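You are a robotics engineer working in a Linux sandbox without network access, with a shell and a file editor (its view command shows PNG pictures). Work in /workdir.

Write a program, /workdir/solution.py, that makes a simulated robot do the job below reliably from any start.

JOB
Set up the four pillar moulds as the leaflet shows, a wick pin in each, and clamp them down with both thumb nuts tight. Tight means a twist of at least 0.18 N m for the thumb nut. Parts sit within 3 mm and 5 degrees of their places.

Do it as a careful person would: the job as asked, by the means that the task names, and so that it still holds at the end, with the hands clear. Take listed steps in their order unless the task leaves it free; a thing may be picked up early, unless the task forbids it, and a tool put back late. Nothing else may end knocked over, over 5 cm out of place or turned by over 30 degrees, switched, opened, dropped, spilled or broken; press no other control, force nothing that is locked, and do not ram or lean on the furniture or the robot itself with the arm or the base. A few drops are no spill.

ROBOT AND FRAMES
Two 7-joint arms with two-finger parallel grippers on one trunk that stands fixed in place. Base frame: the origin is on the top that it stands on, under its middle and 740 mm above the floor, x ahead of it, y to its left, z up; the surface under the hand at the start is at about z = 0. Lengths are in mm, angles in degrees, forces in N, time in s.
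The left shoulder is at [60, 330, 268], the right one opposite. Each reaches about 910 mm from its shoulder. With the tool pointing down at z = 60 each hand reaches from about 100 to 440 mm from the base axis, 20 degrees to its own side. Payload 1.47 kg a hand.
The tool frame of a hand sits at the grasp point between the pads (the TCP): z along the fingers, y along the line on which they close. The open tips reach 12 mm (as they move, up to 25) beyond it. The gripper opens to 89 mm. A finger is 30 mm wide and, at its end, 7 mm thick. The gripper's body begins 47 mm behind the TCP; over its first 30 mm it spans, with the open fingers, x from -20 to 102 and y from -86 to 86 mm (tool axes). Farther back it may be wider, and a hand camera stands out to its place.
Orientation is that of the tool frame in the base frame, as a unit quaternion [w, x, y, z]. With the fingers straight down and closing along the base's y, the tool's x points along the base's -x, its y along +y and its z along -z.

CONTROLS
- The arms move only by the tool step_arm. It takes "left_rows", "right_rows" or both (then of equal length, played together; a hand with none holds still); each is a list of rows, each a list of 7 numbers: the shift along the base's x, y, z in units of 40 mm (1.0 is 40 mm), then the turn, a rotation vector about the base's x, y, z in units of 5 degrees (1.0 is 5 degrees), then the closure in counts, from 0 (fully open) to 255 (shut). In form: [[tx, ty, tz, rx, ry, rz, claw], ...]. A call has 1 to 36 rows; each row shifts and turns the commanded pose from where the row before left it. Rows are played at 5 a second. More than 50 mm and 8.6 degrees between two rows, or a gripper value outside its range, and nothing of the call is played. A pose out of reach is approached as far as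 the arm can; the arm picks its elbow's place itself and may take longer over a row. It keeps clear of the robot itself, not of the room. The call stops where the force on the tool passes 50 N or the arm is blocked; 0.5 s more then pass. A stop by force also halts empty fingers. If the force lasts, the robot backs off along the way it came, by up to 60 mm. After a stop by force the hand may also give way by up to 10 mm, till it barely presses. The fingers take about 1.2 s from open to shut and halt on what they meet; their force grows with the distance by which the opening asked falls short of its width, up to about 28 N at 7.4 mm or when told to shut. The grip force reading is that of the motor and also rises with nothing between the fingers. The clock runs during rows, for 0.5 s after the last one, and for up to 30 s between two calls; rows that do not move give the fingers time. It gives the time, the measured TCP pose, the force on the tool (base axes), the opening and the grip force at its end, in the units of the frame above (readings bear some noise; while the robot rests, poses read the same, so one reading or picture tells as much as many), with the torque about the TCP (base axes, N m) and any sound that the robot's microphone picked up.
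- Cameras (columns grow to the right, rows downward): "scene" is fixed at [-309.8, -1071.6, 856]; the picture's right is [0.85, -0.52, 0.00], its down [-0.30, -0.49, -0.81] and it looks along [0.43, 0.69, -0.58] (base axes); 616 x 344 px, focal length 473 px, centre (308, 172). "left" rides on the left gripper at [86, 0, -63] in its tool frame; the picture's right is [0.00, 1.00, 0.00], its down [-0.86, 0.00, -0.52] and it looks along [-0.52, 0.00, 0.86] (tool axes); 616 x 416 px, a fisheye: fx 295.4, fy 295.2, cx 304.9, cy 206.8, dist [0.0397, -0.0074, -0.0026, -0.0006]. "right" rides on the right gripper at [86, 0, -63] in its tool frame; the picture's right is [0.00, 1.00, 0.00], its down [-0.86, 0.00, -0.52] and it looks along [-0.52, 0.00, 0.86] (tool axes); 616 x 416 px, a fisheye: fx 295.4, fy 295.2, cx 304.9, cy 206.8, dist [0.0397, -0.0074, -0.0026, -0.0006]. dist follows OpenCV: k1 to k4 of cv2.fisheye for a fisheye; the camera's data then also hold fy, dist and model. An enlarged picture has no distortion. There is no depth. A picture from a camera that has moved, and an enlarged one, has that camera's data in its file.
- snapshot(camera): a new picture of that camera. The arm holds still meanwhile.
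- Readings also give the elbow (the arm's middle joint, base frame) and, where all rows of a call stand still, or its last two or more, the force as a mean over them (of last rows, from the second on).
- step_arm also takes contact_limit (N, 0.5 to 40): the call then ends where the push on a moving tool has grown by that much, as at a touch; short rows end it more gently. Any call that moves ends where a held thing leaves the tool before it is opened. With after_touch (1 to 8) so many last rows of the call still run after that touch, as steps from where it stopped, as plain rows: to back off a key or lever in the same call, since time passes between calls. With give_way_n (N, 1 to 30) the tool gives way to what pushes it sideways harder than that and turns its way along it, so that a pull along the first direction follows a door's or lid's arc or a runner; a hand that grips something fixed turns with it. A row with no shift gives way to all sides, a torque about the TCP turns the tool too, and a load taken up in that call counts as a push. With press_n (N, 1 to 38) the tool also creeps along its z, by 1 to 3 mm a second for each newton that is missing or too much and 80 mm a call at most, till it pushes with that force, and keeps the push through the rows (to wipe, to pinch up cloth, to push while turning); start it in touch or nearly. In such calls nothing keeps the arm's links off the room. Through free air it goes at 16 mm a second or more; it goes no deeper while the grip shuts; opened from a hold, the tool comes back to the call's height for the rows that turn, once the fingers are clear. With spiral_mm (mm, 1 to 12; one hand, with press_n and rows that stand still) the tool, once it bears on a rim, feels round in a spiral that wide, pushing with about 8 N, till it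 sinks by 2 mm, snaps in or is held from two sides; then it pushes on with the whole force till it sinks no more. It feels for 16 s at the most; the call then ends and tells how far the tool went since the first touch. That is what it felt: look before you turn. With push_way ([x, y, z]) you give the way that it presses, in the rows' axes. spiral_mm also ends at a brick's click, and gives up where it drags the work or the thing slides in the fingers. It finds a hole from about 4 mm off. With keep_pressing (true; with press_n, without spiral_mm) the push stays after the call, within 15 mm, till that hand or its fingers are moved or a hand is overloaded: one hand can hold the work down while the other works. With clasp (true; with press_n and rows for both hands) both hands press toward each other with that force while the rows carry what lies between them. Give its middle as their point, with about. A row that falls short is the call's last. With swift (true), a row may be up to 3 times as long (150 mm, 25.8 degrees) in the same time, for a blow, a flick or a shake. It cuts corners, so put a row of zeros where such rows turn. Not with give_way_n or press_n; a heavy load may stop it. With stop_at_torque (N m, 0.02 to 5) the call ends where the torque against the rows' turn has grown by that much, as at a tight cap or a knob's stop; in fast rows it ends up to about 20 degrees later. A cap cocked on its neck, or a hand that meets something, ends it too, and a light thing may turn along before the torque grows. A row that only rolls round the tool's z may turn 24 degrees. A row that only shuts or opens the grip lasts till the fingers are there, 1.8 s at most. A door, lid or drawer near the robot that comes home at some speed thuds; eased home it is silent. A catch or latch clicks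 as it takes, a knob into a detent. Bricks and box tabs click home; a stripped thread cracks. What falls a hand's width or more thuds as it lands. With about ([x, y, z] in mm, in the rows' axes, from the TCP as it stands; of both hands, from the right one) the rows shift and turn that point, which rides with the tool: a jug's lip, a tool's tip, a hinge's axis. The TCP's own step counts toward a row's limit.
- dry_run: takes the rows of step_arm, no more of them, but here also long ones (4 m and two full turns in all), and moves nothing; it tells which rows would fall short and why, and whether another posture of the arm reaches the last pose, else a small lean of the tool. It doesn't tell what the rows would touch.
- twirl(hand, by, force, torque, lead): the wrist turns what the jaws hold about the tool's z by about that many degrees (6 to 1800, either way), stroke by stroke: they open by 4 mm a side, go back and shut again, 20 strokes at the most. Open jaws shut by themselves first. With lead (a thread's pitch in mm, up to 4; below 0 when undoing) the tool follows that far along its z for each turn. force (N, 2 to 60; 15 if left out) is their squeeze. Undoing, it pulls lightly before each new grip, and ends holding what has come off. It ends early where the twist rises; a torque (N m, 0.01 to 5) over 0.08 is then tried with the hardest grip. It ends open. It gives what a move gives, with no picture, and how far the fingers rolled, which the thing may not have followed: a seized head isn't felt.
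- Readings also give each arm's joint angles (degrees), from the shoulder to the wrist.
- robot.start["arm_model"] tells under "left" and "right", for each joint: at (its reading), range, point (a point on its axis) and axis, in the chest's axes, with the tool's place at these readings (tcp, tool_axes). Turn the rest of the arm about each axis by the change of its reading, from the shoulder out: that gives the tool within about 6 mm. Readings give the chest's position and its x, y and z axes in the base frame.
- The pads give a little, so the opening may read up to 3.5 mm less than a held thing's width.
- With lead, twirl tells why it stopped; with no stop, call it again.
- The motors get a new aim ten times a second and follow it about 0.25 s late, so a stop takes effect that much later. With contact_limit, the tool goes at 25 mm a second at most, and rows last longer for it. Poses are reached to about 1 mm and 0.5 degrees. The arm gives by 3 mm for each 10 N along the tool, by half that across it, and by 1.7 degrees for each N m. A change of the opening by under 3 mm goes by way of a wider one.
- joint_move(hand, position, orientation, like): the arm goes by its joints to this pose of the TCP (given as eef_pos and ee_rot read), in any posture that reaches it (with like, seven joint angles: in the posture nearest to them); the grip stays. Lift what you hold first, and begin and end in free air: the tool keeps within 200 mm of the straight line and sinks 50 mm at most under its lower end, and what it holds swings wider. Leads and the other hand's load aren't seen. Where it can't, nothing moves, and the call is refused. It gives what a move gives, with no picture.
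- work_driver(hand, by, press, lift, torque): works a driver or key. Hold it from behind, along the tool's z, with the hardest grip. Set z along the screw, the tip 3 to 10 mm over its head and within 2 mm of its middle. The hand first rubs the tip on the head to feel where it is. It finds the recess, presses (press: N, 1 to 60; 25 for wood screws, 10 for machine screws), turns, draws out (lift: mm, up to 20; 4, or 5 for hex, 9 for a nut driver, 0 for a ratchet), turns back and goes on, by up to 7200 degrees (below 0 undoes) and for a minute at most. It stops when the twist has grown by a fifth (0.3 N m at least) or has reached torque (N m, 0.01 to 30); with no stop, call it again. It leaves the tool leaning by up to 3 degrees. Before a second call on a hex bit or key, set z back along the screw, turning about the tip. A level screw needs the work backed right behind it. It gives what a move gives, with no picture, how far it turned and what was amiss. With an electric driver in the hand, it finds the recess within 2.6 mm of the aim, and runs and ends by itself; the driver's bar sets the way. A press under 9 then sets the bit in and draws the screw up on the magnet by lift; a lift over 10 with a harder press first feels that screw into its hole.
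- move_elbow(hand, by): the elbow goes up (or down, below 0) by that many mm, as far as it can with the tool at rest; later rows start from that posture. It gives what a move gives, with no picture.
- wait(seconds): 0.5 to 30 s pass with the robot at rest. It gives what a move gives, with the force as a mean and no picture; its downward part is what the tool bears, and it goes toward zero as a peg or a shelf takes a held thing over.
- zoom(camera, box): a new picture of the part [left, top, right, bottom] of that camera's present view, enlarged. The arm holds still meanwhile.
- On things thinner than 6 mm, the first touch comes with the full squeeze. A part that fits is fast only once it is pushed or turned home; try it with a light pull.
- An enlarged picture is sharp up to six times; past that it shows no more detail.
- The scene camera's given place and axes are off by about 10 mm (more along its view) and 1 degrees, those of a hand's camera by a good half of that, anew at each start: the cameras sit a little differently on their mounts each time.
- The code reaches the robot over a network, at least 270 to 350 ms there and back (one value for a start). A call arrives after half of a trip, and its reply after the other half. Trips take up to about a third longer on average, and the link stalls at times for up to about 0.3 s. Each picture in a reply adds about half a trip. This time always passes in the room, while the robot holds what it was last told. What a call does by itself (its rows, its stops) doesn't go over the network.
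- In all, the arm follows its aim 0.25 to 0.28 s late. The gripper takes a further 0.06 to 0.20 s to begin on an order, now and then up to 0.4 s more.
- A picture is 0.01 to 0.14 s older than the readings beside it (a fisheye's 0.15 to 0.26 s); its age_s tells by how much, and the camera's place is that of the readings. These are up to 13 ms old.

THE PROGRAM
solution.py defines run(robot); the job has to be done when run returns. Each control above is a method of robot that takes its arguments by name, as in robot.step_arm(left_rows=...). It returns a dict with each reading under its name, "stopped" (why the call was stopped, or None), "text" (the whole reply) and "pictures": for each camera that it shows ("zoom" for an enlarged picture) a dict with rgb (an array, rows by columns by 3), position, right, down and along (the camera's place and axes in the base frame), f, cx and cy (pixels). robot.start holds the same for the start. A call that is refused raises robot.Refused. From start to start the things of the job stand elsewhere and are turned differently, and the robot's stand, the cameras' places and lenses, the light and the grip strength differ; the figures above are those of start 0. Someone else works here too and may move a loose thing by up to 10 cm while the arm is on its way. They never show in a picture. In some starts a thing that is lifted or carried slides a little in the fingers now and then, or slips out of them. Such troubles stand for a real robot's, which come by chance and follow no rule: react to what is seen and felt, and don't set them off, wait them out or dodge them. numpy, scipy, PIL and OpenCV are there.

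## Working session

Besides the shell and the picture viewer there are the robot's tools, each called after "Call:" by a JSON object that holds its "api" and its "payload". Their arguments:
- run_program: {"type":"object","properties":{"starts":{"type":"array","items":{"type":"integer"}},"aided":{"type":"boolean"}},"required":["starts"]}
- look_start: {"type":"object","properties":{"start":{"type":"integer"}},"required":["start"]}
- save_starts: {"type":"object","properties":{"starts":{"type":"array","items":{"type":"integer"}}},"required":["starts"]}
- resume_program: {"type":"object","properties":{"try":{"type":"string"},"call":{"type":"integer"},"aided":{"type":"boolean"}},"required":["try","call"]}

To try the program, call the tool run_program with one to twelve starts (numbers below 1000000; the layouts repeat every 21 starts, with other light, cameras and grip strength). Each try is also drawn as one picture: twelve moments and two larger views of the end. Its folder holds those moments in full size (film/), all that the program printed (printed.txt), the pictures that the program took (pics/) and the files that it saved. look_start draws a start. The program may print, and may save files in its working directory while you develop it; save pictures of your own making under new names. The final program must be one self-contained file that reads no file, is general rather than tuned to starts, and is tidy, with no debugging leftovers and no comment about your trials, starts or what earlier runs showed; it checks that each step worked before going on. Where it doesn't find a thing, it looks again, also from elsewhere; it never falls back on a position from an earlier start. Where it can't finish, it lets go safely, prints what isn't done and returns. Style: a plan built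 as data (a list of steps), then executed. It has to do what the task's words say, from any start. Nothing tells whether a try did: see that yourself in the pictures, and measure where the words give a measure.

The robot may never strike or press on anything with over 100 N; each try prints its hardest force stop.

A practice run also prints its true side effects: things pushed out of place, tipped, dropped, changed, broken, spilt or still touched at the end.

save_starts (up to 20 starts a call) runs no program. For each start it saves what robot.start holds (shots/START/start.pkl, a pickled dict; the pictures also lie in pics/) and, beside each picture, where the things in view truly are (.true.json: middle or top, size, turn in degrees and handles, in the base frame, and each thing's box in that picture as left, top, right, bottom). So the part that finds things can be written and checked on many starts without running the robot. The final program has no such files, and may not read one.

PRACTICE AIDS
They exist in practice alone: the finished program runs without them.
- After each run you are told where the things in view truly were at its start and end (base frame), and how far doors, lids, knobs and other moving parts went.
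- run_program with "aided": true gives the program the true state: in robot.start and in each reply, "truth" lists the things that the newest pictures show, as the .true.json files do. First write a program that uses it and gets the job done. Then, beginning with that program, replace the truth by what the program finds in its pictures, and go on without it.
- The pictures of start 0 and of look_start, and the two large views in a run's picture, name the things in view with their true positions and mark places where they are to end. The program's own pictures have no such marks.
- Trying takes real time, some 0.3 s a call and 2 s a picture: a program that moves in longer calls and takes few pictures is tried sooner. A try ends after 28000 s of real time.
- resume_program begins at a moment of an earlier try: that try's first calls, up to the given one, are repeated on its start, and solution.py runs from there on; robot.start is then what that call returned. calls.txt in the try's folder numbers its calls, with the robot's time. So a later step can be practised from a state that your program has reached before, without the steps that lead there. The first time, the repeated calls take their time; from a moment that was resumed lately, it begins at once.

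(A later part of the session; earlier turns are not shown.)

```bash
cd /workdir && cat src/j_job.py
```

```text
# ----------------------------------------------------------------- the steps

SUPPORT = {"pin": "foot", "tube": "foot", "cap": "tube"}
TIGHT = 0.28         # N m, well over the 0.18 that count as tight
AWKWARD = 45.0       # rather than by a grasp of this cost, a part goes to its seat by way of a free spot
SEATED = 2.2         # a part that is no higher than this over its seat is home


def sits_on(pose, seat, slack=1.0):
    """Whether a part at this pose is down on a seat, which may have been pushed along a little."""
    return max(apart(pose.at, seat.at) / 6, abs(pose.at[2] - seat.at[2]) / 2.2, pose.lean / 3.5) < slack


class Job:
    """The state of the work, and the actions that the plan's steps name."""

    def __init__(self, robot):
        self.scene = Scene()
        self.hands = Hands(robot, self.scene)
        self.filled = {}         # the part in each place, by its kind and that place
        self.lost = []           # parts that have to be found again
        self.vouched = []        # parts that were studied closely during this step

    def seat(self, kind, place):
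        along = 0 if kind == "bar" else place if kind == "nut" else RECESS_AT[place]
        return self.scene.plate.pose @ Pose([along, 0, SEAT_Z[kind]])

    def loose(self):
        return [part for part in self.scene.parts if part not in self.filled.values() and part is not self.hands.load]

    def exposed(self):
        """The parts that no other covers."""
        stacks = {place: part for (_, place), part in self.filled.items()}
        return self.loose() + list(stacks.values())

    def vacate(self, part):
        self.filled = {key: other for key, other in self.filled.items() if other is not part}

    def move_plate(self, pose):
        change = pose @ self.scene.plate.pose.inverse()
        for part in [self.scene.plate, *self.filled.values()]:
            part.pose = change @ part.pose

    def move_stud(self, along, at):
        """Take the plate to lie with one stud at this place, and the other as near to its own as can be."""
        direction = unit((at - self.scene.plate.pose.apply([-along, 0, 0])) * [1, 1, 0]) * np.sign(along)
        self.move_plate(Pose(at * [1, 1, 0] - along * direction, turn_z(heading(direction))))

    def presence(self, part, views, span=3):
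        """How well a part shows where it is thought to be; 1 if these views do not show that place."""
        freedoms = [*FLAT, TURN_Z] if part.kind in ("plate", "bar") or not part.upright else FLAT
        found = fit(part.shape, part.pose, nearest_views(views, part.pose, 3), freedoms, [span, span, 1][:len(freedoms)],
                    self.scene.blocks([part]) + ROBOT_BLOCKS)
        return found.quality if found.share > 0.5 else 1.0

    def review(self, view, target):
        """Make sure that the parts round one that is about to be taken have not been moved."""
        for part in self.loose():
            if part is not target and part not in self.vouched and apart(part.pose.at, target.pose.at) < 180:
                quality = self.presence(part, [view])
                log("review", part, quality, quiet=quality > 0.5, view=view if quality < 0.5 else None, items=[(part.shape, part.pose)])
                if quality < 0.25:
                    raise Astray(part)

    # -- finding again

    def study(self, part, distant=()):
        """Look closely at a part from several sides to see just how it lies; tells whether it is there at all."""
        hands, side = self.hands, side_for(part.middle)
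        points, along = part.outline(part.pose), np.concatenate(part.hulls())[:, 0]
        if part.kind == "bar":
            looks = [(points[along * end > 90], part.pose.yaw + flank * np.array([90, 60, 120, 30, 150]))
                     for end, flank in ((-1, 1), (1, 1), (1, -1), (-1, -1))]
        else:
            looks = [(points, heading(part.middle - SHOULDER[side]) + angle + np.array([0, 25, -25]))
                     for angle in np.array([60, 180, 300]) + (0, 40, -40)[self.vouched.count(part) % 3]]
        close, wide = [], []
        for points, yaws in looks:
            hands.use(side)
            view = hands.look_at(np.vstack([points + 12, points - 12]), yaws, 140)
            if view:
                close.append(view)
                wide.append(hands.arm.snapshot())
        views = close if len(close) > 1 else close + nearest_views(distant, part.pose)
        found = lie_of(part, views, self.scene.blocks_near(part, part.middle))
        for view in close:
            log("study", part, found.pose.at, found.pose.yaw, found.pose.lean, found.quality, found.share, view=view, items=[(part.shape, found.pose)])
        lying = part.kind in ("pin", "tube") and found.pose.lean > 20        # other straight edges may pass for that
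        if found.quality < SURE + 0.12 * lying or found.share < (0.2 if part.kind == "bar" else 0.5) \
                or part.kind in RINGS and not has_its_colour(part, found.pose, views):
            return False
        part.pose = found.pose
        self.vouched.append(part)
        self.scene.carve(wide)
        self.scene.clutter.forget([Block(part.middle, 30, 0)] if part.kind == "bar" else part.blocks())
        return True

    def search(self, part, views, free, tried):
        """Study the places where a part may be, but for those `tried` before; tells whether it was found."""
        was, known = part.pose, [other for other in self.scene.parts if other not in self.lost]
        stayed = part in self.filled.values() or self.presence(part, views) > 0.35
        for poses in (lambda: [was] * stayed, lambda: likely_poses(part, views, known, free)[:4]):
            for part.pose in poses():
                if all(name != str(part) or np.linalg.norm(at - part.middle) > 10 for name, at in tried):
                    if self.study(part, views) and not any(other.coincides(part) for other in known):
                        if np.linalg.norm(part.middle - part.middle_at(was)) > 4 or part.pose.lean > 6:
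                            self.vacate(part)
                        return True
                    tried.append((str(part), part.middle))
        part.pose = was
        return False

    def follow_plate(self, views):
        """Find the plate anew, in case it has been pushed along with all that stands on it."""
        plate = self.scene.plate
        poses = [plate.pose] + [pose for pose, *_ in guesses(plate, views, True) if abs(wrap(pose.yaw - plate.pose.yaw)) < 90]
        fits = [fit(PLATE_OUTLINE, pose, nearest_views(views, plate.pose), ways(pose, *"xyZ"), spans, guesses=3)
                for pose in poses for spans in ([4, 4, 1], [24, 16, 6])]
        found = max(fits, key=lambda found: found.quality - 0.002 * apart(found.pose.at, plate.pose.at))
        shift = np.linalg.norm(plate.outline(found.pose) - plate.outline(plate.pose), axis=1).max()
        log("plate", found.pose.at, found.pose.yaw, fits[0].quality, found.quality, found.points, shift)
        if found.quality > SURE and found.points > 150 and shift > 4:
            self.move_plate(found.pose)

    def look_again(self):
        """Find the parts that have gone astray, and any other that is no longer in its place."""
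        scene, views, tried = self.scene, [], []
        for twist, count in ((0, 4), (35, 16), (-35, 16)):
            views += station_views(self.hands, twist, self.lost[0].middle, count)
            self.follow_plate(views)
            self.lost += [part for part in self.exposed() if part not in self.lost and self.presence(part, views) < 0.35]
            self.lost = [part for part in self.lost if part is not scene.plate]
            log("again", [str(part) for part in self.lost])
            free = (MAP[..., 0] > -100) & (clear_of_leaflet(scene.leaflet, MAP) > 14)
            if twist >= 0:
                free &= scene.clutter.distance(MAP) > 2
            for part in list(self.lost):
                if self.search(part, views, free, tried) or part in self.filled.values():
                    self.lost.remove(part)
            if not self.lost:
                return
        raise Stuck(f"the {self.lost[0]} is nowhere to be seen")

    def recover(self, trouble):
        """Get the hand free and the picture of the scene right after something went wrong."""
        hands = self.hands
        if isinstance(trouble, Astray) and trouble.part not in self.lost:
            self.lost.append(trouble.part)
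        if hands.load and not hands.holds_on():
            at = hands.load_pose.at
            hands.load.pose = Pose([*at[:2], self.scene.floor(at)], turn_z(hands.load_pose.yaw))
            self.lost = [hands.load] + [part for part in self.lost if part is not hands.load]
            hands.load = None
        hands.withdraw()
        if hands.load:
            hands.put_aside()
        if self.lost:
            self.look_again()
        else:
            hands.park()

    # -- fetching

    def take(self, grasp):
        self.hands.take(grasp, self.review, 0.2 if grasp.part in self.vouched else 0.5)

    def fetch(self, kind, colour, seat):
        """Take a loose part of this kind, by a grasp that also suits its seat; gives the tool pose there."""
        hands = self.hands
        parts = [part for part in self.loose() if part.kind == kind and part.colour in (None, colour)]
        for _ in range(8):
            strays = [part for part in self.loose() if self.is_on_plate(part)]
            if strays:
                self.shift(strays)
                continue
            if kind == "bar" and not self.study(parts[0]):
                raise Astray(parts[0])
            tilts = (0,) if kind == "nut" else [tilt for tilt in TILTS if abs(tilt) <= 20]
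            options = [[grasp for grasp in grasps(self.scene, part, seat, tilts, hands.side) if grasp.cost < AWKWARD]
                       for part in parts if part.upright]
            options = min(filter(None, options), key=lambda options: options[0].cost, default=None)
            grasp = options and hands.approach(options)
            if grasp:
                self.take(grasp)
                return grasp.drop
            self.shift(parts, side_for(seat.at))
        raise Trouble(f"no grasp brings the {parts[0]} to its place")

    def is_on_plate(self, part):
        plate = self.scene.plate
        return part is not plate and plate.blocks()[0].beside(part.outline(part.pose)).min() < 0

    def in_the_way(self, part):
        """The neighbours of a part that keep the fingers from it."""
        def has_grasp(gone):
            return bool(grasps(self.scene.without(gone), part, None, TILTS[::2], self.hands.side))

        near = [other for other in self.exposed() if other.kind != "plate" and other is not part
                and min(block.beside(part.middle) for block in other.blocks()) < 130]
        if not near or not has_grasp(near):
            return []
        for other in sorted(near, key=lambda other: (other in self.loose(), -apart(other.middle, part.middle))):
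            if has_grasp([one for one in near if one is not other]):
                near.remove(other)
        return near

    def shift(self, parts, taker=None, make_room=True):
        """Stand one of these parts on a free spot, where it is easier to take; or else one that is in their way."""
        hands = self.hands
        options = [grasps(self.scene, part, None, TILTS, hands.side) for part in parts]
        for choice in sorted(filter(None, options), key=lambda options: options[0].cost):
            grasp = hands.approach(choice)
            if grasp:
                self.take(grasp)
                self.vacate(grasp.part)
                hands.put_aside(taker)
                if not grasp.part.upright and not self.study(grasp.part):
                    raise Astray(grasp.part)
                return
        neighbours = make_room and self.in_the_way(parts[0])
        if not neighbours:
            raise Astray(parts[0], "is out of the fingers' reach")
        self.shift(neighbours, make_room=False)

    def study_studs(self):
        """Look closely at the tops of both studs, and take the plate's place from them."""
        hands = self.hands
        hands.use(side_for(self.scene.of_kind("bar")[0].middle))
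        for along in (-STUD_AT, STUD_AT):
            top = self.scene.plate.pose @ Pose([along, 0, STUD_TOP])
            points = top.apply([[10, 10, 0], [-10, -10, 0], [10, -10, -24], [-10, 10, -24]])
            view = hands.look_at(points, tool_yaw(hands.arm.pose) + np.array([0, 45, -45, 90, -90, 180]), 60)
            found = fit(STUD_SHAPE, top, [view] if view else [], FLAT, [6, 6], guesses=3)
            log("stud", found.pose.at - top.at, found.quality, view=view, items=[(STUD_SHAPE, found.pose)])
            if found.quality < 0.45:
                raise Astray(self.scene.plate)
            self.move_stud(along, found.pose.at)

    # -- setting in

    def find_seat(self, kind, place):
        """The seat's pose, as a picture from over it shows what the part goes into."""
        seat, plate = self.seat(kind, place), self.scene.plate
        if kind == "bar":
            return seat
        support = self.filled.get((SUPPORT.get(kind), place), plate)
        shape, pose = (STUD_SHAPE, seat.shifted(UP * (STUD_TOP - seat.at[2]))) if kind == "nut" else (support.shape, support.pose)
        view = self.hands.look_past_load(Pose([*seat.at[:2], ENTRY_Z[kind]]).apply(36 * np.vstack([np.eye(3), -np.eye(3)]) * [1, 1, 0.5]))
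        blocks = [block for block in self.scene.blocks([self.hands.load, support]) if not block.is_under(seat.at)]
        found = fit(shape, pose, [view], FLAT, [6, 6], blocks, guesses=3)
        log("seat", found.pose.at - pose.at, found.quality, found.points, view=view, items=[(shape, found.pose)])
        if found.quality < 0.45:
            raise Astray(support)
        if kind == "nut":
            self.move_stud(place, found.pose.at)
        elif support is plate:
            self.move_plate(plate.pose.shifted(found.pose.at - pose.at))
        else:
            support.pose = found.pose
            return Pose([*support.pose.at[:2], seat.at[2]], seat.axes)
        return self.seat(kind, place)

    def bring(self, kind, place, drop):
        """Carry the load over its seat and let it down till it touches; gives the seat."""
        hands, arm, seat = self.hands, self.hands.arm, self.seat(kind, place)
        stack = max([ENTRY_Z[kind]] + [block.top for block in self.scene.blocks([hands.load]) if block.is_under(seat.at)])

        def over(height):
            return hands.tool_for(seat, drop).shifted(UP * (height - seat.at[2]))

        high = over(max(stack + 30, 95))          # lower down, a stud may hide the load
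        if apart(arm.pose.at, high.at) < 12:
            arm.move(Pose([*arm.pose.at[:2], high.at[2]], arm.pose.axes), high, stride=25)
        else:
            hands.travel(high)
        hands.measure_load()
        if not rated(self.scene, hands.load, arm.side, [over(seat.at[2] + 1)], 3, seat.at):
            raise Trouble(f"the {hands.load} has slid too far in the fingers")
        arm.move(over(stack + 30))
        seat = self.find_seat(kind, place)
        ready = over(ENTRY_Z[kind] + 4)
        arm.move(over(stack + 27), over(ENTRY_Z[kind] + 20), stride=25)
        if not arm.feel(ready, 5):
            arm.settle(ready)
            log("ready", arm.pose.at - ready.at, turn_between(ready.axes, arm.pose.axes))
            arm.feel(over(seat.at[2] - (30 if kind == "pin" else 6)), 5, 2.5)
        log("touch", arm.pose.at - over(seat.at[2]).at, arm.reading("ft_force"))
        return seat

    def push_home(self, seat, search):
        """Tell whether the load is on its seat, after a light push and, if allowed, a search by touch."""
        hands, arm, kind = self.hands, self.hands.arm, self.hands.load.kind

        def gap():
            return hands.load_pose.at[2] - seat.at[2]

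        for _ in range(3):
            if gap() > SEATED / 2 and arm.reading("ft_force")[2] < 5:
                arm.still(4, press_n=8, push_way=[0, 0, -1])
                log("press", gap(), arm.reading("ft_force"))
        entered = gap() < ENTRY_Z[kind] - SEAT_Z[kind] - 1
        jammed = gap() > (SEATED / 2 if kind == "foot" else SEATED)       # a foot can stick aslant just short of home
        if jammed and (search or entered):
            arm.still(2, press_n=10, spiral_mm=2 if entered else 3, push_way=[0, 0, -1])
            log("spiral", gap(), arm.reading("ft_force"), self.hands.link.readings["stopped"])
        if not hands.holds_on():
            raise Astray(hands.load)
        return -5 < gap() <= (10 if kind == "bar" else SEATED)

    def confirm(self, part, seat):
        """See that a part which was let go stands on its seat."""
        hands, points, views = self.hands, part.outline(seat), []
        blocks = self.scene.blocks_near(part, seat.at)
        for angle, slack in ((0, 0.7), (70, 0.9), (-140, 1)):
            if part.kind == "bar":
                view = hands.look_at(points, [seat.yaw + 90, seat.yaw - 90], 110 + angle / 3) and hands.arm.snapshot()
            else:
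                view = hands.look_at(points, [tool_yaw(hands.arm.pose) + angle]) if angle else hands.arm.zoom(points)
            views += [view] if view else []
            found = fit(part.shape, part.pose, views, [*FLAT, SHIFT_Z, TURN_X, TURN_Y], [4, 4, 3, 0, 0], blocks, 4)
            log("check", found.pose.at - seat.at, found.pose.lean, found.quality, view=view, items=[(part.shape, found.pose)])
            if found.quality > SURE and sits_on(found.pose, seat, slack):
                part.pose = fit(part.shape, seat, views, FLAT, [4, 4], blocks, 3).pose if part.kind != "bar" else seat
                return
        if found.quality < 0.7:
            raise Astray(part)
        part.pose = found.pose
        raise Trouble(f"the {part} is not on its seat")

    def insert(self, kind, place):
        """Fetch a part and put it on its seat, where the hand still holds it; gives the part and the seat."""
        drop = self.fetch(kind, place, self.seat(kind, place))
        part = self.hands.load
        for attempt in range(4):
            seat = self.bring(kind, place, drop)
            if self.push_home(seat, attempt > 0) or not self.hands.lift(8):
                return part, Pose(seat.at, turn_z(self.hands.load_pose.yaw))
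        raise Trouble(f"the {part} would not go in")

    def adopt(self, kind, place, slack):
        """Tell whether a loose part turns out to sit in this place, and count it as set in if so."""
        for part in self.loose():
            if part.kind == kind and part.colour in (None, place) and sits_on(part.pose, self.seat(kind, place), slack):
                self.filled[kind, place] = part
        return (kind, place) in self.filled

    def set_in(self, kind, place):
        """Put a part of this kind in its place."""
        if self.adopt(kind, place, 1):
            return
        if kind == "bar":
            self.study_studs()
        part, seat = self.insert(kind, place)
        self.hands.let_go()
        part.pose = seat
        self.confirm(part, seat)
        self.filled[kind, place] = part

    # -- the nuts

    def gauge(self, place):
        """Find the nut under the open fingers from two sides; gives how far it stands over the bar."""
        arm, nut = self.hands.arm, self.filled["nut", place]
        points = np.vstack([nut.outline(nut.pose) + 5 * way for way in (-1, 1)])
        arm.lift_elbow()
        views = [arm.zoom(points)]
        roll = arm.reading("joint angles")[6] * JOINT_SIGNS[arm.side][6]
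        arm.play(arm.rows_along([arm.pose.nudged(TURN_Z * np.copysign(100, roll))]))
        views.append(arm.zoom(points))
        found = fit(nut.shape, nut.pose, views, [*FLAT, SHIFT_Z], [6, 6, 6], guesses=3)
        for view in views:
            log("gauge", found.pose.at - nut.pose.at, found.pose.at[2], found.quality, view=view, items=[(nut.shape, found.pose)])
        if found.quality < 0.45:
            raise Astray(nut)
        self.move_stud(place, found.pose.at)
        nut.pose = found.pose
        return nut.pose.at[2] - CLAMPED_Z

    def go_to_nut(self, place):
        """Bring the open fingers over a nut on its stud, unless they are round it."""
        hands, nut = self.hands, self.filled["nut", place]
        if not hands.arm or apart(hands.arm.pose.at, nut.pose.at) > 8 or hands.arm.pose.at[2] > nut.top + 30:
            options = grasps(self.scene, nut, None, (0,), hands.side)
            if not options or not hands.approach(options):
                raise Trouble("the fingers cannot get at the nut")
            self.gauge(place)

    def turn_nut(self, place, degrees, **options):
        """Put the fingers round a nut and turn it; tells why that stopped, if it did, and how far it has yet to go."""
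        arm, nut = self.hands.arm, self.filled["nut", place]
        grip = grip_pose(nut, Pose(nut.pose.at, turn_z(tool_yaw(arm.pose))), GRIP_Z["nut"], 0)
        arm.feel(grip, 6)
        arm.settle(grip, 0.5)
        arm.lift_elbow()
        return arm.twirl(degrees, **options) or "", self.gauge(place)

    def screw_on(self, kind, place):
        """Put a nut on its stud and start it on the thread."""
        if self.adopt(kind, place, 3):
            return
        nut, seat = self.insert(kind, place)
        nut.pose, self.hands.load = seat, None
        self.filled[kind, place] = nut
        self.hands.arm.twirl(450)
        self.gauge(place)

    def run_down(self, kind, place):
        """Screw a nut down till it all but meets the bar; alone, it would lever the other end up."""
        self.go_to_nut(place)
        gap = self.filled[kind, place].pose.at[2] - CLAMPED_Z
        for _ in range(8):
            if gap < 1.1:
                return
            stopped, gap = self.turn_nut(place, min(900, 360 * (gap - 0.6) / PITCH))
            bound = "twist" in stopped or "too hard" in stopped
            if bound and gap > 3:
                _, gap = self.turn_nut(place, -400)
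            elif bound:
                return
        raise Trouble("the nut does not run down its thread")

    def tighten(self, kind, place):
        self.go_to_nut(place)
        for attempt in range(4):
            stopped, gap = self.turn_nut(place, 720, torque=TIGHT)
            slipped_at = re.search(r"about ([\d.]+) N m", stopped)
            if gap < 2 and ("torque asked for" in stopped or attempt > 1 and slipped_at and float(slipped_at[1]) > 0.21):
                return
        raise Trouble("the nut does not come tight")
```

```bash
cd /workdir && cat src/k_plan.py src/g_scene.py
```

```text
# ------------------------------------------------------------------ the plan

@dataclass(eq=False)
class Step:
    action: object       # the method of Job that does it
    kind: str
    place: object = None
    done: bool = False

    def __str__(self):
        where = {-STUD_AT: " at the red end", STUD_AT: " at the blue end", None: ""}.get(self.place, f" of the {self.place} mould")
        return f"{self.action.__name__.replace('_', ' ')} the {self.kind}{where}"


def make_plan():
    """The leaflet's steps.  The nuts are tightened in turn, and the first once more."""
    return [*(Step(Job.set_in, kind, colour) for kind in ("foot", "pin", "tube", "cap") for colour in COLOURS),
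            Step(Job.set_in, "bar"),
            *(Step(action, "nut", stud) for stud in (-STUD_AT, STUD_AT) for action in (Job.screw_on, Job.run_down)),
            *(Step(Job.tighten, "nut", stud) for stud in (STUD_AT, -STUD_AT, STUD_AT))]


ATTEMPTS = 6


def remaining(job, plan):
    """The steps still to do; one whose part is no longer in its place is open again."""
    for step in plan:
        step.done = (step.kind, step.place) in job.filled and (step.done or step.action in (Job.set_in, Job.screw_on))
    return [step for step in plan if not step.done]


def work(job, plan):
    """Do the first open step till none is left."""
    failures = dict.fromkeys(plan, 0)
    trouble = None
    while remaining(job, plan):
        step = remaining(job, plan)[0]
        try:
            if trouble:
                job.recover(trouble)
                trouble = None
            else:
                log("STEP", step, job=job)
                step.action(job, step.kind, step.place)
                step.done = True
                job.vouched.clear()
        except Trouble as new:
            print(f"{step}: {new}")
            log("TROUBLE", new)
            trouble = new
            failures[step] += 1
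            if failures[step] >= ATTEMPTS:
                raise Stuck(f"could not {step}") from new


def clear_away(hands):
    """Put down what is still held, and take the hands out of the way, as far as that can be done."""
    def put_down():
        if hands.load and hands.holds_on():
            hands.put_aside()

    def set_down_here():
        if hands.load and hands.holds_on():
            hands.arm.feel(hands.arm.pose.shifted(-UP * hands.arm.pose.at[2]), 4)
            hands.let_go()
        hands.load = None

    for action in (hands.withdraw, put_down, set_down_here, hands.withdraw, hands.park):
        try:
            action()
        except Exception as reason:
            print(f"While clearing away: {reason}.")


def run(robot):
    job, plan = Job(robot), make_plan()
    try:
        survey(job.hands)
        work(job, plan)
    except Exception as reason:          # whatever it was, nothing is to be left in the hands
        log("CRASH", __import__("traceback").format_exc())
        print(f"Stopped: {reason}.")
    clear_away(job.hands)
    undone = dict.fromkeys(map(str, remaining(job, plan)))
    print(f"Not done: {'; '.join(undone)}." if undone else "The moulds are set up and clamped.")
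# ------------------------------------------------------ room, routes and grasps

TILTS = (0, -10, 10, -20, 20, -30, 30, -40, 40, -50, 50)
STEEPEST = 59.0      # the tilt up to which the hand can set a part down
TIPPING_ROLL = 53.0  # the bar tips off its side at 41 degrees
QUARTER_COST = 100.0 # the cost of a grasp that leaves its part a quarter turn off upright
PLAYS = (7, 3)       # the gap between each open finger and a part, as a rule and in a tight spot
CARRY_Z = 50.0       # a load is carried this high over bare table
INNER_REACH = 230.0  # nearer to its base, an arm cannot point straight down
OUTER_REACH = 630.0  # nor can it much farther out


class Scene:
    """Where everything is."""

    def __init__(self):
        self.parts = []
        self.leaflet = None
        self.clutter = Clutter()

    def carve(self, views):
        """Learn from these views what room is free."""
        self.clutter.carve(views, self.parts, self.leaflet)

    def without(self, parts):
        scene = copy(self)
        scene.parts = [part for part in self.parts if part not in parts]
        return scene

    def of_kind(self, kind):
        return [part for part in self.parts if part.kind == kind]

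    @property
    def plate(self):
        return self.of_kind("plate")[0]

    def floor(self, points):
        """The level of the table or the plate under points."""
        return self.plate.height * (self.plate.blocks()[0].beside(points) < 4)

    def blocks(self, without=()):
        return [block for part in self.parts if part not in without for block in part.blocks()]

    def blocks_near(self, part, at):
        """The blocks of the robot and of all the other parts but those in the stack at a point."""
        return [block for block in self.blocks([part]) if not block.is_under(at)] + ROBOT_BLOCKS

    def relief(self, load):
        """How high things stand on each cell of the clutter's map."""
        cells = self.clutter.map
        leaflet = -clear_of_leaflet(self.leaflet, cells) / np.tan(np.radians(LEAFLET_LEAN))
        tops = [block.top * (block.beside(cells) < 2) for block in self.blocks([load]) + ROBOT_BLOCKS]
        return np.max([self.clutter.solid.sum(axis=0) * self.clutter.LEVEL, np.minimum(leaflet, 300), *tops], axis=0)

    def room(self, points, blocks):
        """The least distance from these points to anything that they could meet, the table left out."""
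        low, high = points.min(axis=0), points.max(axis=0)
        middle, span = (low + high) / 2, np.linalg.norm((high - low)[:2]) / 2
        gaps = [block.distance(points).min() for block in [*blocks, *ROBOT_BLOCKS]
                if block.top > low[2] - 1 and block.beside(middle) < span + 30]
        if self.parts:
            back, along, up = self.leaflet.inverse().apply(points).T
            sine, cosine = np.sin(np.radians(LEAFLET_LEAN)), np.cos(np.radians(LEAFLET_LEAN))
            gaps += [outside(up * sine - back * cosine, np.abs(along) - LEAFLET_HALF, up - LEAFLET_LENGTH * cosine).min() - 3,
                     self.leaflet.at[0] + LEAFLET_DEPTH - high[0], self.clutter.distance(points).min()]
        return float(min([30, *gaps]))


def arm_room(side, points):
    """How far these points of a hand stay outside the margins that the arms keep from their columns."""
    return min((np.hypot(*(points - at)[:, :2].T) - np.where((name != side) & (points[:, 2] > 150), 125, 80)).min()
               for name, at in SHOULDER.items())


def way_out(tool, points):
    """The least level shift along the pads after which these points can go up past the mast's bracket, or None."""
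    low, along = points[points[:, 2] < BRACKET.top], unit(np.cross(UP, tool.axes[:, 1]))
    shifts = (along * distance for distance in sorted(range(-60, 61, 5), key=abs))
    return next((shift for shift in shifts if np.all(BRACKET.beside(low + shift) > 5)), None)


def tool_yaw(pose):
    return heading(pose.axes[:, 1]) - 90


def spin(side, pose):
    """The tool's yaw against its arm's direction; the wrist cannot turn through 0."""
    return (tool_yaw(pose) - heading(pose.at - SHOULDER[side])) % 360


def turned_along(side, start, goal, points, shares):
    """Tool poses at these points, turned by these shares from the start's orientation to the goal's."""
    spins = [spin(side, pose) for pose in (start, goal)]
    leans = [turn_z(-tool_yaw(pose)) @ pose.axes for pose in (start, goal)]
    lean = turn_between(*leans)
    return [Pose(at, turn_z(heading(at - SHOULDER[side]) + np.interp(share, [0, 1], spins)) @ turn(share * lean) @ leans[0])
            for at, share in zip(points, shares)]


def eased_shares(side, start, goal, length, stride):
    """Shares of a way that keep to a stride and to a gentle turn, with half steps at both ends."""
    leans = [turn_z(-tool_yaw(pose)) @ pose.axes for pose in (start, goal)]
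    twist = np.diff([spin(side, pose) + heading(pose.at - SHOULDER[side]) for pose in (start, goal)])[0]
    count = int(max(length / stride, np.hypot(twist, np.linalg.norm(turn_between(*leans))) / 7)) + 3
    return np.interp(np.arange(count + 1), [0, 1, count - 1, count], [0, 0.5 / (count - 1), 1 - 0.5 / (count - 1), 1])


def arc(side, start, goal, height, pull):
    """Poses that go up, swing about the arm's base, drawn in by `pull`, and come down."""
    ends = np.array([(apart(pose.at, SHOULDER[side]), heading(pose.at - SHOULDER[side]), max(pose.at[2], height))
                     for pose in (start, goal)])
    ends[0, 0] += 20 * (ends[0, 0] < 150 and start.at[2] < height - 60)      # rise away from the arm's own column
    outward, around, rise = ends[1] - ends[0]
    length = np.linalg.norm([abs(outward) + 3.2 * abs(pull), np.radians(around) * ends[:, 0].max(), rise])
    shares = eased_shares(side, start, goal, length, 36)
    points = [SHOULDER[side] * [1, 1, 0] + turn_z(direction) @ [radius - pull * np.sin(np.pi * share), 0, z]
              for share, (radius, direction, z) in zip(shares, ends[0] + np.outer(shares, ends[1] - ends[0]))]
    return turned_along(side, start, goal, points, shares) + [goal]


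def carrying_costs(scene, side, relief, points, load):
    """For each cell, the harm that a load would do if it fell there; `points` are it and the hand, from the TCP."""
    cells, size = scene.clutter.map, CELL * Clutter.STRIDE
    radii, heights = np.hypot(*points[:, :2].T), points[:, 2] - points[:, 2].min()
    fall = np.full(relief.shape, CARRY_Z)
    for level in (40, 80, 110, 135, 200):
        gaps = ndimage.distance_transform_edt(relief < level, size)
        for radius in np.arange(0, radii.max(), 12):
            fall = np.maximum(fall, (gaps < radius + 24) * (level + 30 - heights[radii >= radius].min()))
    nearness = np.clip(1 - (ndimage.distance_transform_edt(relief == 0, size) - load.radius) / 50, 0, 1)
    on_plate = scene.plate.blocks()[0].beside(cells) < load.radius + 10
    own, other = (np.linalg.norm((cells - SHOULDER[name])[..., :2], axis=2) for name in (side, OTHER[side]))
    out_of_reach = np.max([0 * own, INNER_REACH - 8 - own, INNER_REACH + 40 - other, own - 700, -60 - cells[..., 0]], axis=0)
    return fall / CARRY_Z * (1 + 3 * nearness ** 2 + 2 * on_plate) + out_of_reach / 2


def low_way(scene, side, start, goal, body, load):
    """Poses that carry a load low, slowly and over bare table as far as can be."""
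    relief = scene.relief(load)
    cells, costs = scene.clutter.map[::2, ::2], carrying_costs(scene, side, relief, body @ start.axes.T, load)[::2, ::2]
    ends = [np.unravel_index(np.argmin(np.linalg.norm(cells - pose.at, axis=2)), costs.shape) for pose in (start, goal)]
    path = np.vstack([start.at, cells[cheapest_path(costs, *ends)][1:-1], goal.at]) * [1, 1, 0]
    path[1:-1] = ndimage.gaussian_filter1d(path, 2, axis=0, mode="nearest")[1:-1]
    covered = np.concatenate([[0], np.cumsum(np.linalg.norm(np.diff(path, axis=0), axis=1))])
    shares = eased_shares(side, start, goal, covered[-1], 20)
    along = shares * covered[-1]
    poses = turned_along(side, start, goal, np.column_stack([np.interp(along, covered, row) for row in path.T]), shares)
    ceiling = np.maximum(ndimage.maximum_filter(relief, 7) + 22, CARRY_Z)
    least = np.array([(scene.clutter.under(ceiling, points) - points[:, 2]).max() for points in (pose.apply(body) for pose in poses)])
    least[[0, -1]] = np.maximum(least[[0, -1]], [start.at[2], goal.at[2]])
    heights = (ndimage.maximum_filter1d(least, 3) - 1.2 * np.abs(along[:, None] - along)).max(axis=1)
    return [pose.shifted(UP * z) for pose, z in zip(poses, heights)] + [goal]


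def routes(scene, side, start, goal, body, load):
    """Ways from one pose to another on which the hand and its load (`body`) touch nothing, the best first."""
    blocks = scene.blocks([load])
    lowest = STUD_TOP + 12 - min(pose.apply(body)[:, 2].min() - pose.at[2] for pose in (start, goal))
    at_ends = min(12, *(scene.room(pose.apply(body), blocks) - 1 for pose in (start, goal)))
    arcs = ((0, 0), (0, 70), (0, 130), (0, -70), (290, 0), (290, 70), (360, 0), (290, 150), (360, 100), (360, -100), (420, 60))
    for poses in chain([low_way(scene, side, start, goal, body, load)] if load else [],
                       (arc(side, start, goal, max(height, lowest), pull) for height, pull in arcs)):
        if all(posture(side, pose) for pose in poses[::2]) \
                and all(arm_room(side, pose.apply(body)) > -8 for pose in poses) \
                and all(scene.room(pose.apply(body), blocks) >= at_ends for pose in poses):
            yield poses


def open_width(part, play):
    return min(FULL_OPENING, round(part.width + 2 * play))


def grip_pose(part, frame, tips, tilt):
    """The tool with its pads about a frame's z and their lowest corner at the height `tips` in it."""
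    tool = tool_pose(UP * tips, 0, tilt)
    along, (sine, cosine) = tool.axes[:, 2], np.abs(tool.axes[2, ::2])
    ahead = min(part.height / 3, 12) * sine
    if sine and part.kind != "bar":              # a low part is held near that corner
        ahead = max(ahead, 15 * cosine - part.height / 6 * cosine / sine)
    return frame @ tool.shifted(UP * 15 * sine - along * (tip_reach(part.width) + 0.4) + ahead * unit(along * [1, 1, 0]))


def grips(scene, part, tilt, play):
    """Tool poses of about this tilt in which the fingers would hold a part as it now lies."""
    pose = part.pose
    if part.kind == "bar":
        tips = GRIP_Z["bar"] - part.height / 2 if part.upright else 2.0      # to be tipped, it must stand out
        return [grip_pose(part, Pose(part.middle, turn_z(pose.yaw + flip)), tips, tilt) for flip in (0, 180)]
    if part.upright or pose.lean > 160:
        at, tips = (pose.at, GRIP_Z[part.kind]) if part.upright else (part.flipped(pose).at, 2.0)
        return [grip_pose(part, Pose(at, turn_z(yaw)), tips, tilt) for yaw in range(0, 360, 10)]
    ends = [pose, part.flipped(pose)] if part.kind == "tube" else [pose]
    heights = {"pin": (14, 26, 38, 50, 62), "tube": (50, 30)}.get(part.kind, [GRIP_Z[part.kind]])
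    pads = np.concatenate([hull for gap in (0, play) for hull in finger_hulls(open_width(part, gap))[:2]])
    poses = []
    for end, facing, roll, tips in product(ends, (1, -1), (0, 20, -20), heights):
        axis, slant = end.axes[:, 2], end.lean - tilt           # the tool's angle to that axis
        if not 0 < slant < (100 if part.kind == "tube" else 125):
            continue
        across = turn(axis * roll) @ unit(np.cross(UP, axis)) * facing
        raised = np.cross(axis, across) * facing                # across the axis too, and away from the table
        tool = grip_pose(part, Pose(end.at, np.column_stack([np.cross(across, axis), across, axis])), tips, -facing * slant)
        corners = tool.apply(pads)
        depth = -((corners - end.at) @ raised).min()
        least = max((scene.floor(corners) + 1.3 - corners[:, 2]).max(), 0) / raised[2]
        for lift in (least, depth - 6) if depth - least > 10 and play < PLAYS[0] else (least,):
            if depth - lift > (2.5 if part.kind == "pin" else 5.9) and part.distance(end, tool.apply(BODY_POINTS) + raised * lift) > 4:
                poses.append(tool.shifted(raised * lift))
    return poses


def landings(part, hold):
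    """Orientations of the tool in which a part, held like this, can be stood on the table, the best first.

    Each comes with the quarter turns by which the part is then still off upright.  A bar held on
    its side is leant past its tipping point, so that it settles on its broad face.
    """
    axis = hold.axes[:, 2]
    if part.kind == "bar" and abs(axis[1]) > 0.7:
        level = turn_y(np.degrees(np.arctan(hold.axes[2, 0] / hold.axes[0, 0]))) @ POINTING_DOWN
        return [(0, turn([roll, 0, 0]) @ level) for roll in (-TIPPING_ROLL, TIPPING_ROLL)]
    slant = np.degrees(np.arctan2(axis[0], -axis[2]))
    tilts = slant - np.copysign([0, 90, 180], slant)
    return [(quarters, turn_y(tilt) @ POINTING_DOWN) for quarters, tilt in enumerate(tilts) if abs(tilt) < STEEPEST]


def setting_down(part, hold, seat):
    """Tool poses that bring a part, held like this, to a seat; it may be turned there as far as it is alike all round."""
    yaws = (0, 180) if part.kind == "bar" else range(0, 360, 10)
    return [Pose(seat.at, turn_z(yaw) @ seat.axes) @ hold.inverse() for yaw in yaws]


def rated(scene, part, side, tools, play, at, upward=True):
    """Those of the tool poses that have reach and room, also `upward`, with their costs; the part is at `at` meanwhile."""
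    blocks = scene.blocks_near(part, at) + [replace(BRACKET, bottom=0)] * upward
    hands = [hand_points(open_width(part, gap), 5) for gap in (0, play)]
    options = []
    for tool in tools:
        if not 8 < spin(side, tool) < 352:
            continue
        shut, spread = (tool.apply(points) for points in hands)
        margin = min(arm_room(side, spread + UP * rise) for rise in (0, 110))
        room = min(scene.room(points, blocks) for points in (shut, spread)) if margin > -6 and shut[:, 2].min() > 1 else 0
        postures = [posture(side, tool.shifted(UP * rise)) for rise in (0, 160)] if room >= 0.4 * play else [None]
        if all(postures):
            strain = max(found.strain for found in postures)
            crowding = max(20 - room, 0) ** 2 / 8 + max(12 - margin, 0) + 0.3 * max(250 - apart(tool.at, SHOULDER[OTHER[side]]), 0)
            hidden = hidden_by(blocks, tool.apply(CAMERA_ON_TOOL.at) + UP * 20, np.array([at + UP * 10]))[0]
            options.append((tool, crowding + 12 * hidden + 0.06 * strain + 0.4 * max(strain - 90, 0)))
    return options


@dataclass
class Grasp:
    part: Part
    side: str
    pick: Pose           # the tool where it takes the part
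    drop: Pose           # and where it lets go, if that is settled
    aside: np.ndarray    # how far from the pick it has to come down
    play: int
    cost: float

    def is_like(self, other):
        return self.side == other.side and apart(self.pick.at, other.pick.at) < 20 \
            and np.linalg.norm(turn_between(self.pick.axes, other.pick.axes)) < 25


def grasps(scene, part, seat, tilts, busy):
    """Ways to take a part and, if a seat is given, to bring it there; the best first.  `busy` is the side now at work."""
    found = []
    for play, tilt in product(PLAYS, tilts):
        least = 0.8 * abs(tilt) + 6 * (PLAYS[0] - play)
        if found and min(grasp.cost for grasp in found) < least - 3:
            continue
        tools = grips(scene, part, tilt, play)
        for side in SIDES:
            picks = rated(scene, part, side, tools, play, part.middle, upward=False)
            drops = [(None, 0)]
            if picks and seat:
                hold = picks[0][0].inverse() @ Pose(part.pose.at, turn_z(part.pose.yaw if part.kind == "bar" else 0))
                drops = rated(scene, part, side, setting_down(part, hold, seat), 5, seat.at)
            for pick, pick_cost in picks if drops else ():
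                aside = way_out(pick, np.vstack([pick.apply(hand_points(open_width(part, play), 5)), part.outline(part.pose)]))
                if aside is None or aside.any() and not rated(scene, part, side, [pick.shifted(aside)], play, part.middle):
                    continue
                costs = [cost + (0.015 * abs(spin(side, drop) - spin(side, pick)) if drop else 0) for drop, cost in drops]
                total = least + pick_cost + min(costs) + 0.8 * max(180 - pick.lean - abs(tilt), 0) + 3 * (side != busy)
                total += 0.3 * np.linalg.norm(aside)
                if not part.upright:
                    quarters, axes = landings(part, part.hold_in(pick))[0]
                    total += QUARTER_COST * quarters + 0.3 * (180 - Pose(pick.at, axes).lean)
                found.append(Grasp(part, side, pick, drops[np.argmin(costs)][0], aside, play, total))
    distinct = []
    for grasp in sorted(found, key=lambda grasp: grasp.cost):
        if not any(grasp.is_like(other) for other in distinct):
            distinct.append(grasp)
    return distinct


def free_spots(scene, part, side, taker):
    """Places on the table where one arm has room to put a part down and the `taker` gets at it, the best first."""
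    spots = MAP[::8, ::8].reshape(-1, 3)
    x, y, _ = spots.T
    reach = {name: np.linalg.norm((spots - at)[:, :2], axis=1) for name, at in SHOULDER.items()}
    awkward = np.max([0 * x, 150 - x, np.abs(y) - 450, INNER_REACH + 5 - reach[side], INNER_REACH + 50 - reach[OTHER[side]],
                      reach[side] - OUTER_REACH, reach[taker] - OUTER_REACH], axis=0)
    room = np.min([*(block.beside(spots) for block in scene.blocks([part]) + ROBOT_BLOCKS), scene.clutter.distance(spots),
                   clear_of_leaflet(scene.leaflet, spots), scene.leaflet.at[0] + 60 - x], axis=0)
    merit = np.minimum(room, 110) - 0.06 * np.linalg.norm(spots - scene.plate.pose.at, axis=1) - awkward - 70 * (awkward > 0)
    chosen = []
    for index in np.argsort(-merit):
        if room[index] > part.radius + 18 and awkward[index] < 110 and all(apart(spots[index], spot) > 35 for spot in chosen):
            chosen.append(spots[index])
    return chosen[:30]
```

```bash
cd /workdir && cat dev/lg.sh dev/ov.py dev/dbg.py; grep -n -E "mounts|close|station" runs/031_start147/log.txt | cut -c1-220 | head -50; grep -h mounts runs/03*/log.txt | cut -c1-220
```

```text
#!/bin/bash
# lg.sh RUN [from-pattern] : compact log
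f=/workdir/runs/$1/log.txt
if [ -n "$2" ]; then sed -n "/$2/,\$p" $f; else cat $f; fi | cut -c1-150 | grep -v "^station\|^close" | awk '/^dry/{d++; if(d<=1)print; next}{d=0; print}' | head -${3:-60}
import sys,cv2,numpy as np
# ov.py RUN cols n1 n2 ...
r=sys.argv[1]; cols=int(sys.argv[2]); ims=[cv2.imread(f'/workdir/runs/{r}/o{int(n):03d}.jpg') for n in sys.argv[3:]]
sc=1 if len(ims)<=4 else .75
ims=[cv2.resize(i,None,fx=sc,fy=sc,interpolation=cv2.INTER_AREA) for i in ims if i is not None]
h=max(i.shape[0] for i in ims); w=max(i.shape[1] for i in ims); rows=(len(ims)+cols-1)//cols
W=np.zeros((h*rows,w*cols,3),np.uint8)
for k,i in enumerate(ims): W[k//cols*h:k//cols*h+i.shape[0],k%cols*w:k%cols*w+i.shape[1]]=i
cv2.imwrite('/tmp/t.png',W)
import pickle
np.set_printoptions(precision=2,suppress=True,linewidth=200)
_N=[0]
_C=[0]; _call=Link.call
def _counted(self,control,**k):
    _C[0]+=1; r=_call(self,control,**k); side=k.get('hand') or ('left' if 'left_rows' in k else 'right' if 'right_rows' in k else None)
    if side and 'left_eef_pos' in r:
        f=lambda n:' '.join('%.0f'%x for x in r[side+'_'+n])
        open('joints.txt','a').write('%d %.0f %s %s | %s | %s | %s | %s | %s\n'%(_C[0],r['time'],control,side,f('eef_pos'),f('joint angles'),f('elbow'),f('ft_force')+' w%.0f'%r[side+'_grip_width'],(r['stopped'] or '')[:70]))
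    m=re.search(r'hardest press.{0,60}',r.get('text',''))
    if m and m[0][:48]!=_H[0]: _H[0]=m[0][:48]; log('PRESS',_C[0],m[0].replace('\n',' '))
    return r
_H=[0]
Link.call=_counted
def _P(p): return (p.at,p.axes)
def dump_state(job):
    h=job.hands; sc=job.scene
    pickle.dump(dict(load=h.load and sc.parts.index(h.load),parts=[(p.kind,p.colour,_P(p.pose)) for p in sc.parts],leaflet=_P(sc.leaflet),solid=np.packbits(sc.clutter.solid),shape=sc.clutter.solid.shape,
        filled={k:sc.parts.index(p) for k,p in job.filled.items()},side=h.arm and h.arm.side,
        arms={s:(a.mount.error,np.mean(a.biases,axis=0),a.claw,{k:v for k,v in a.lens.items() if k!='rgb'}) for s,a in h.arms.items()}),open('s%04d.pkl'%_C[0],'wb'))
def log(*a,view=None,items=(),quiet=False,job=None):
    if quiet: return
    tag=''
    if job: dump_state(job); tag='call %d t=%d'%(_C[0],job.hands.link.readings['time'])
    if view is not None:
        _N[0]+=1; tag='[%03d]'%_N[0]
        im=view.rgb.copy()
        cv2.drawContours(im,cv2.findContours(view.open_pixels,cv2.RETR_LIST,cv2.CHAIN_APPROX_NONE)[0],-1,(0,255,255),1)
        for shape,pose in items:
            P=shape.seen_from(pose.inverse().apply(view.eye.at),np.linalg.norm(view.eye.at-pose.at)<.45*view.focal[0])[0]
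            if len(P):
              for u,v in view.project(pose.apply(P)):
                if 0<=u<im.shape[1] and 0<=v<im.shape[0]: cv2.circle(im,(int(round(u)),int(round(v))),1,(255,0,255),-1)
        cv2.putText(im,tag+str(a[0]),(5,20),0,.7,(255,255,0),2)
        cv2.imwrite('o%03d.jpg'%_N[0],im[...,::-1])
        pickle.dump(dict(rgb=cv2.imencode('.jpg',view.rgb,[cv2.IMWRITE_JPEG_QUALITY,98,cv2.IMWRITE_JPEG_SAMPLING_FACTOR,cv2.IMWRITE_JPEG_SAMPLING_FACTOR_444])[1].ravel(),position=view.given.at,right=view.given.axes[:,0],down=view.given.axes[:,1],along=view.given.axes[:,2],f=view.focal[0],fy=view.focal[1],cx=view.centre[0],cy=view.centre[1],dist=view.distortion,model='fisheye' if view.distortion is not None else None,error=view.mount.error,opening=view.opening,poses=[(p.at,p.axes) for _,p in items]),open('v%03d.pkl'%_N[0],'wb'))
    open('log.txt','a').write(' '.join(str(round(x,2)) if isinstance(x,float) else str(x) for x in (*a,tag))+'\n')
1:station right [001]
3:station right [002]
4:station right [003]
5:station right [004]
6:station right [005]
8:station right [006]
10:station right [007]
11:station right [008]
12:station left [009]
14:station left [010]
15:station left [011]
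16:station left [012]
18:station left [013]
20:station left [014]
22:station left [015]
23:station left [016]
45:close left [017]
46:close left [018]
47:close left [019]
48:close left [020]
50:close right [021]
51:close right [022]
52:close right [023]
53:close right [024]
54:mounts [ 4.41 -3.6   6.92 -0.25  0.15  0.16 -0.2   0.13 -0.29] [ -4.19   1.71 -19.9    0.76   0.22  -0.03   0.23  -0.09   0.  ] 
60:station right [027]
62:station left [028]
63:station left [029]
64:station left [030]
223:station right [091]
226:station left [092]
228:station left [093]
230:station left [094]
248:station left [099]
249:station left [100]
253:station right [101]
255:station right [102]
367:station right [149]
368:station right [150]
369:station right [151]
370:station left [152]
383:station right [157]
385:station right [158]
387:station right [159]
390:station left [160]
mounts [ -4.09  -0.55 -10.91  -0.83   0.    -0.31   0.06  -0.22  -0.37] [ 1.8   3.54 -3.34  0.54  0.75 -0.19 -0.03  0.25 -0.14] 
mounts [-0.05 -5.45  7.01  0.04 -0.32  0.2  -0.06 -0.23 -0.24] [-5.2   0.4  -5.36 -0.02  0.08 -0.51  0.09  0.27  0.11] 
mounts [-1.43  3.79 12.72 -0.17 -0.23 -0.29  0.03  0.4  -0.14] [-1.39 -4.78  1.78 -0.5   0.2   0.01 -0.   -0.37 -0.15] 
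mounts [-7.04  2.82 -1.03  0.02  0.03 -0.46  0.2  -0.35 -0.16] [ 6.91  4.44 -0.85 -0.4   0.2   0.28 -0.16  0.39 -0.04] 
mounts [-1.62  0.9   8.84 -0.49  0.72  0.38  0.12 -0.19 -0.19] [ 1.4  -3.36  1.87 -0.13  0.64  0.51 -0.09  0.23 -0.2 ] 
mounts [-5.2  -3.6   8.34  0.41  0.26  0.49 -0.28 -0.04 -0.23] [-6.13 -5.48 -4.95  0.06 -0.01  0.01  0.31  0.06 -0.15] 
mounts [ 3.53  3.14  3.78  0.58 -0.43  0.55  0.01  0.29 -0.14] [ 2.13 -2.79  2.31  0.06  0.5   0.36  0.02 -0.26 -0.28] 
mounts [ 1.86 -2.66  3.35 -0.19 -0.23  0.09  0.05  0.21 -0.45] [-5.81  0.25 -3.14 -0.18  0.22  0.13 -0.02 -0.17 -0.11] 
mounts [ 0.43  2.51 -3.54 -0.16  0.42  0.35  0.4   0.02 -0.24] [ 2.09 -1.3   2.59 -0.68 -0.17 -0.13 -0.38  0.   -0.14] 
mounts [-1.54  5.35 -1.65 -0.56 -0.21  0.1  -0.11 -0.26 -0.16] [ 3.37  0.25 -3.48 -0.55  0.71 -0.16  0.14  0.3  -0.13] 
mounts [  0.43   1.07 -13.58  -0.61   0.36   0.24  -0.37  -0.18  -0.1 ] [ 0.18 -5.34  4.31 -0.22 -0.04 -0.7   0.39  0.2  -0.09] 
mounts [ 4.46 -6.67 -0.6   0.11  0.27 -0.65 -0.16 -0.25 -0.3 ] [-2.01 -1.16 -5.83 -1.15 -0.58 -0.05  0.2   0.29 -0.04] 
mounts [ 4.41 -3.6   6.92 -0.25  0.15  0.16 -0.2   0.13 -0.29] [ -4.19   1.71 -19.9    0.76   0.22  -0.03   0.23  -0.09   0.  ] 
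mounts [-0.24  2.96 14.58 -0.39  0.69  0.19 -0.19 -0.13 -0.55] [ 5.96  2.55 -1.6   0.33  0.34 -0.42  0.22  0.16  0.06] 
mounts [-3.06 -0.23 -0.76  0.12 -0.6  -0.09  0.22  0.13 -0.28] [  1.03   1.44 -10.37  -0.01  -0.09  -0.06  -0.18  -0.09   0.03] 
mounts [-1.55 -3.59 -4.08  0.3  -0.5   0.11 -0.23  0.12 -0.28] [-0.49 -0.46  4.9   0.04  0.44 -0.24  0.26 -0.09 -0.12] 
mounts [-3.04 -2.52  4.55 -0.25 -0.31  0.36 -0.23  0.36 -0.35] [-0.68 -5.57 -0.7  -0.04  0.84  0.02  0.25 -0.33 -0.06] 
mounts [-8.15 -7.42 -8.33 -0.05 -0.08 -0.2   0.17 -0.31 -0.27] [ 2.64 -3.83 -4.77 -0.13 -0.1  -0.09 -0.14  0.34 -0.1 ] 
mounts [-3.15  5.58 -5.06 -0.52  0.21 -0.08 -0.    0.36 -0.01] [ 0.88  0.54 -9.12 -0.45 -0.22 -0.14  0.04 -0.32 -0.03] 
mounts [-1.35  1.16  4.07  0.24  0.47  0.39  0.29 -0.08 -0.27] [ 0.31 -1.24 -5.22 -0.08  0.28  0.64 -0.25  0.11 -0.04] 
mounts [-5.39 -3.35 -2.32 -0.01  0.09  0.2  -0.44  0.   -0.38] [ 1.74  2.78 -3.12 -0.24  0.08 -0.74  0.47  0.03 -0.02] 
mounts [-0.3  -3.13 -4.05 -0.26 -0.35  0.44 -0.31 -0.16 -0.34] [ 2.22 -5.02 -8.03 -0.33  0.46 -0.26  0.35  0.2  -0.24] 
mounts [-1.43 -4.39 -6.41 -0.53 -0.36 -0.11 -0.06  0.26 -0.17] [-5.23  3.43  2.38 -0.2   0.3   0.27  0.09 -0.23 -0.02] 
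mounts [-8.57 -1.45 -8.23 -0.7   0.72  0.25 -0.07 -0.31 -0.3 ] [-5.2  -6.94 -0.19  0.18  0.26 -0.45  0.11  0.35 -0.19] 
```

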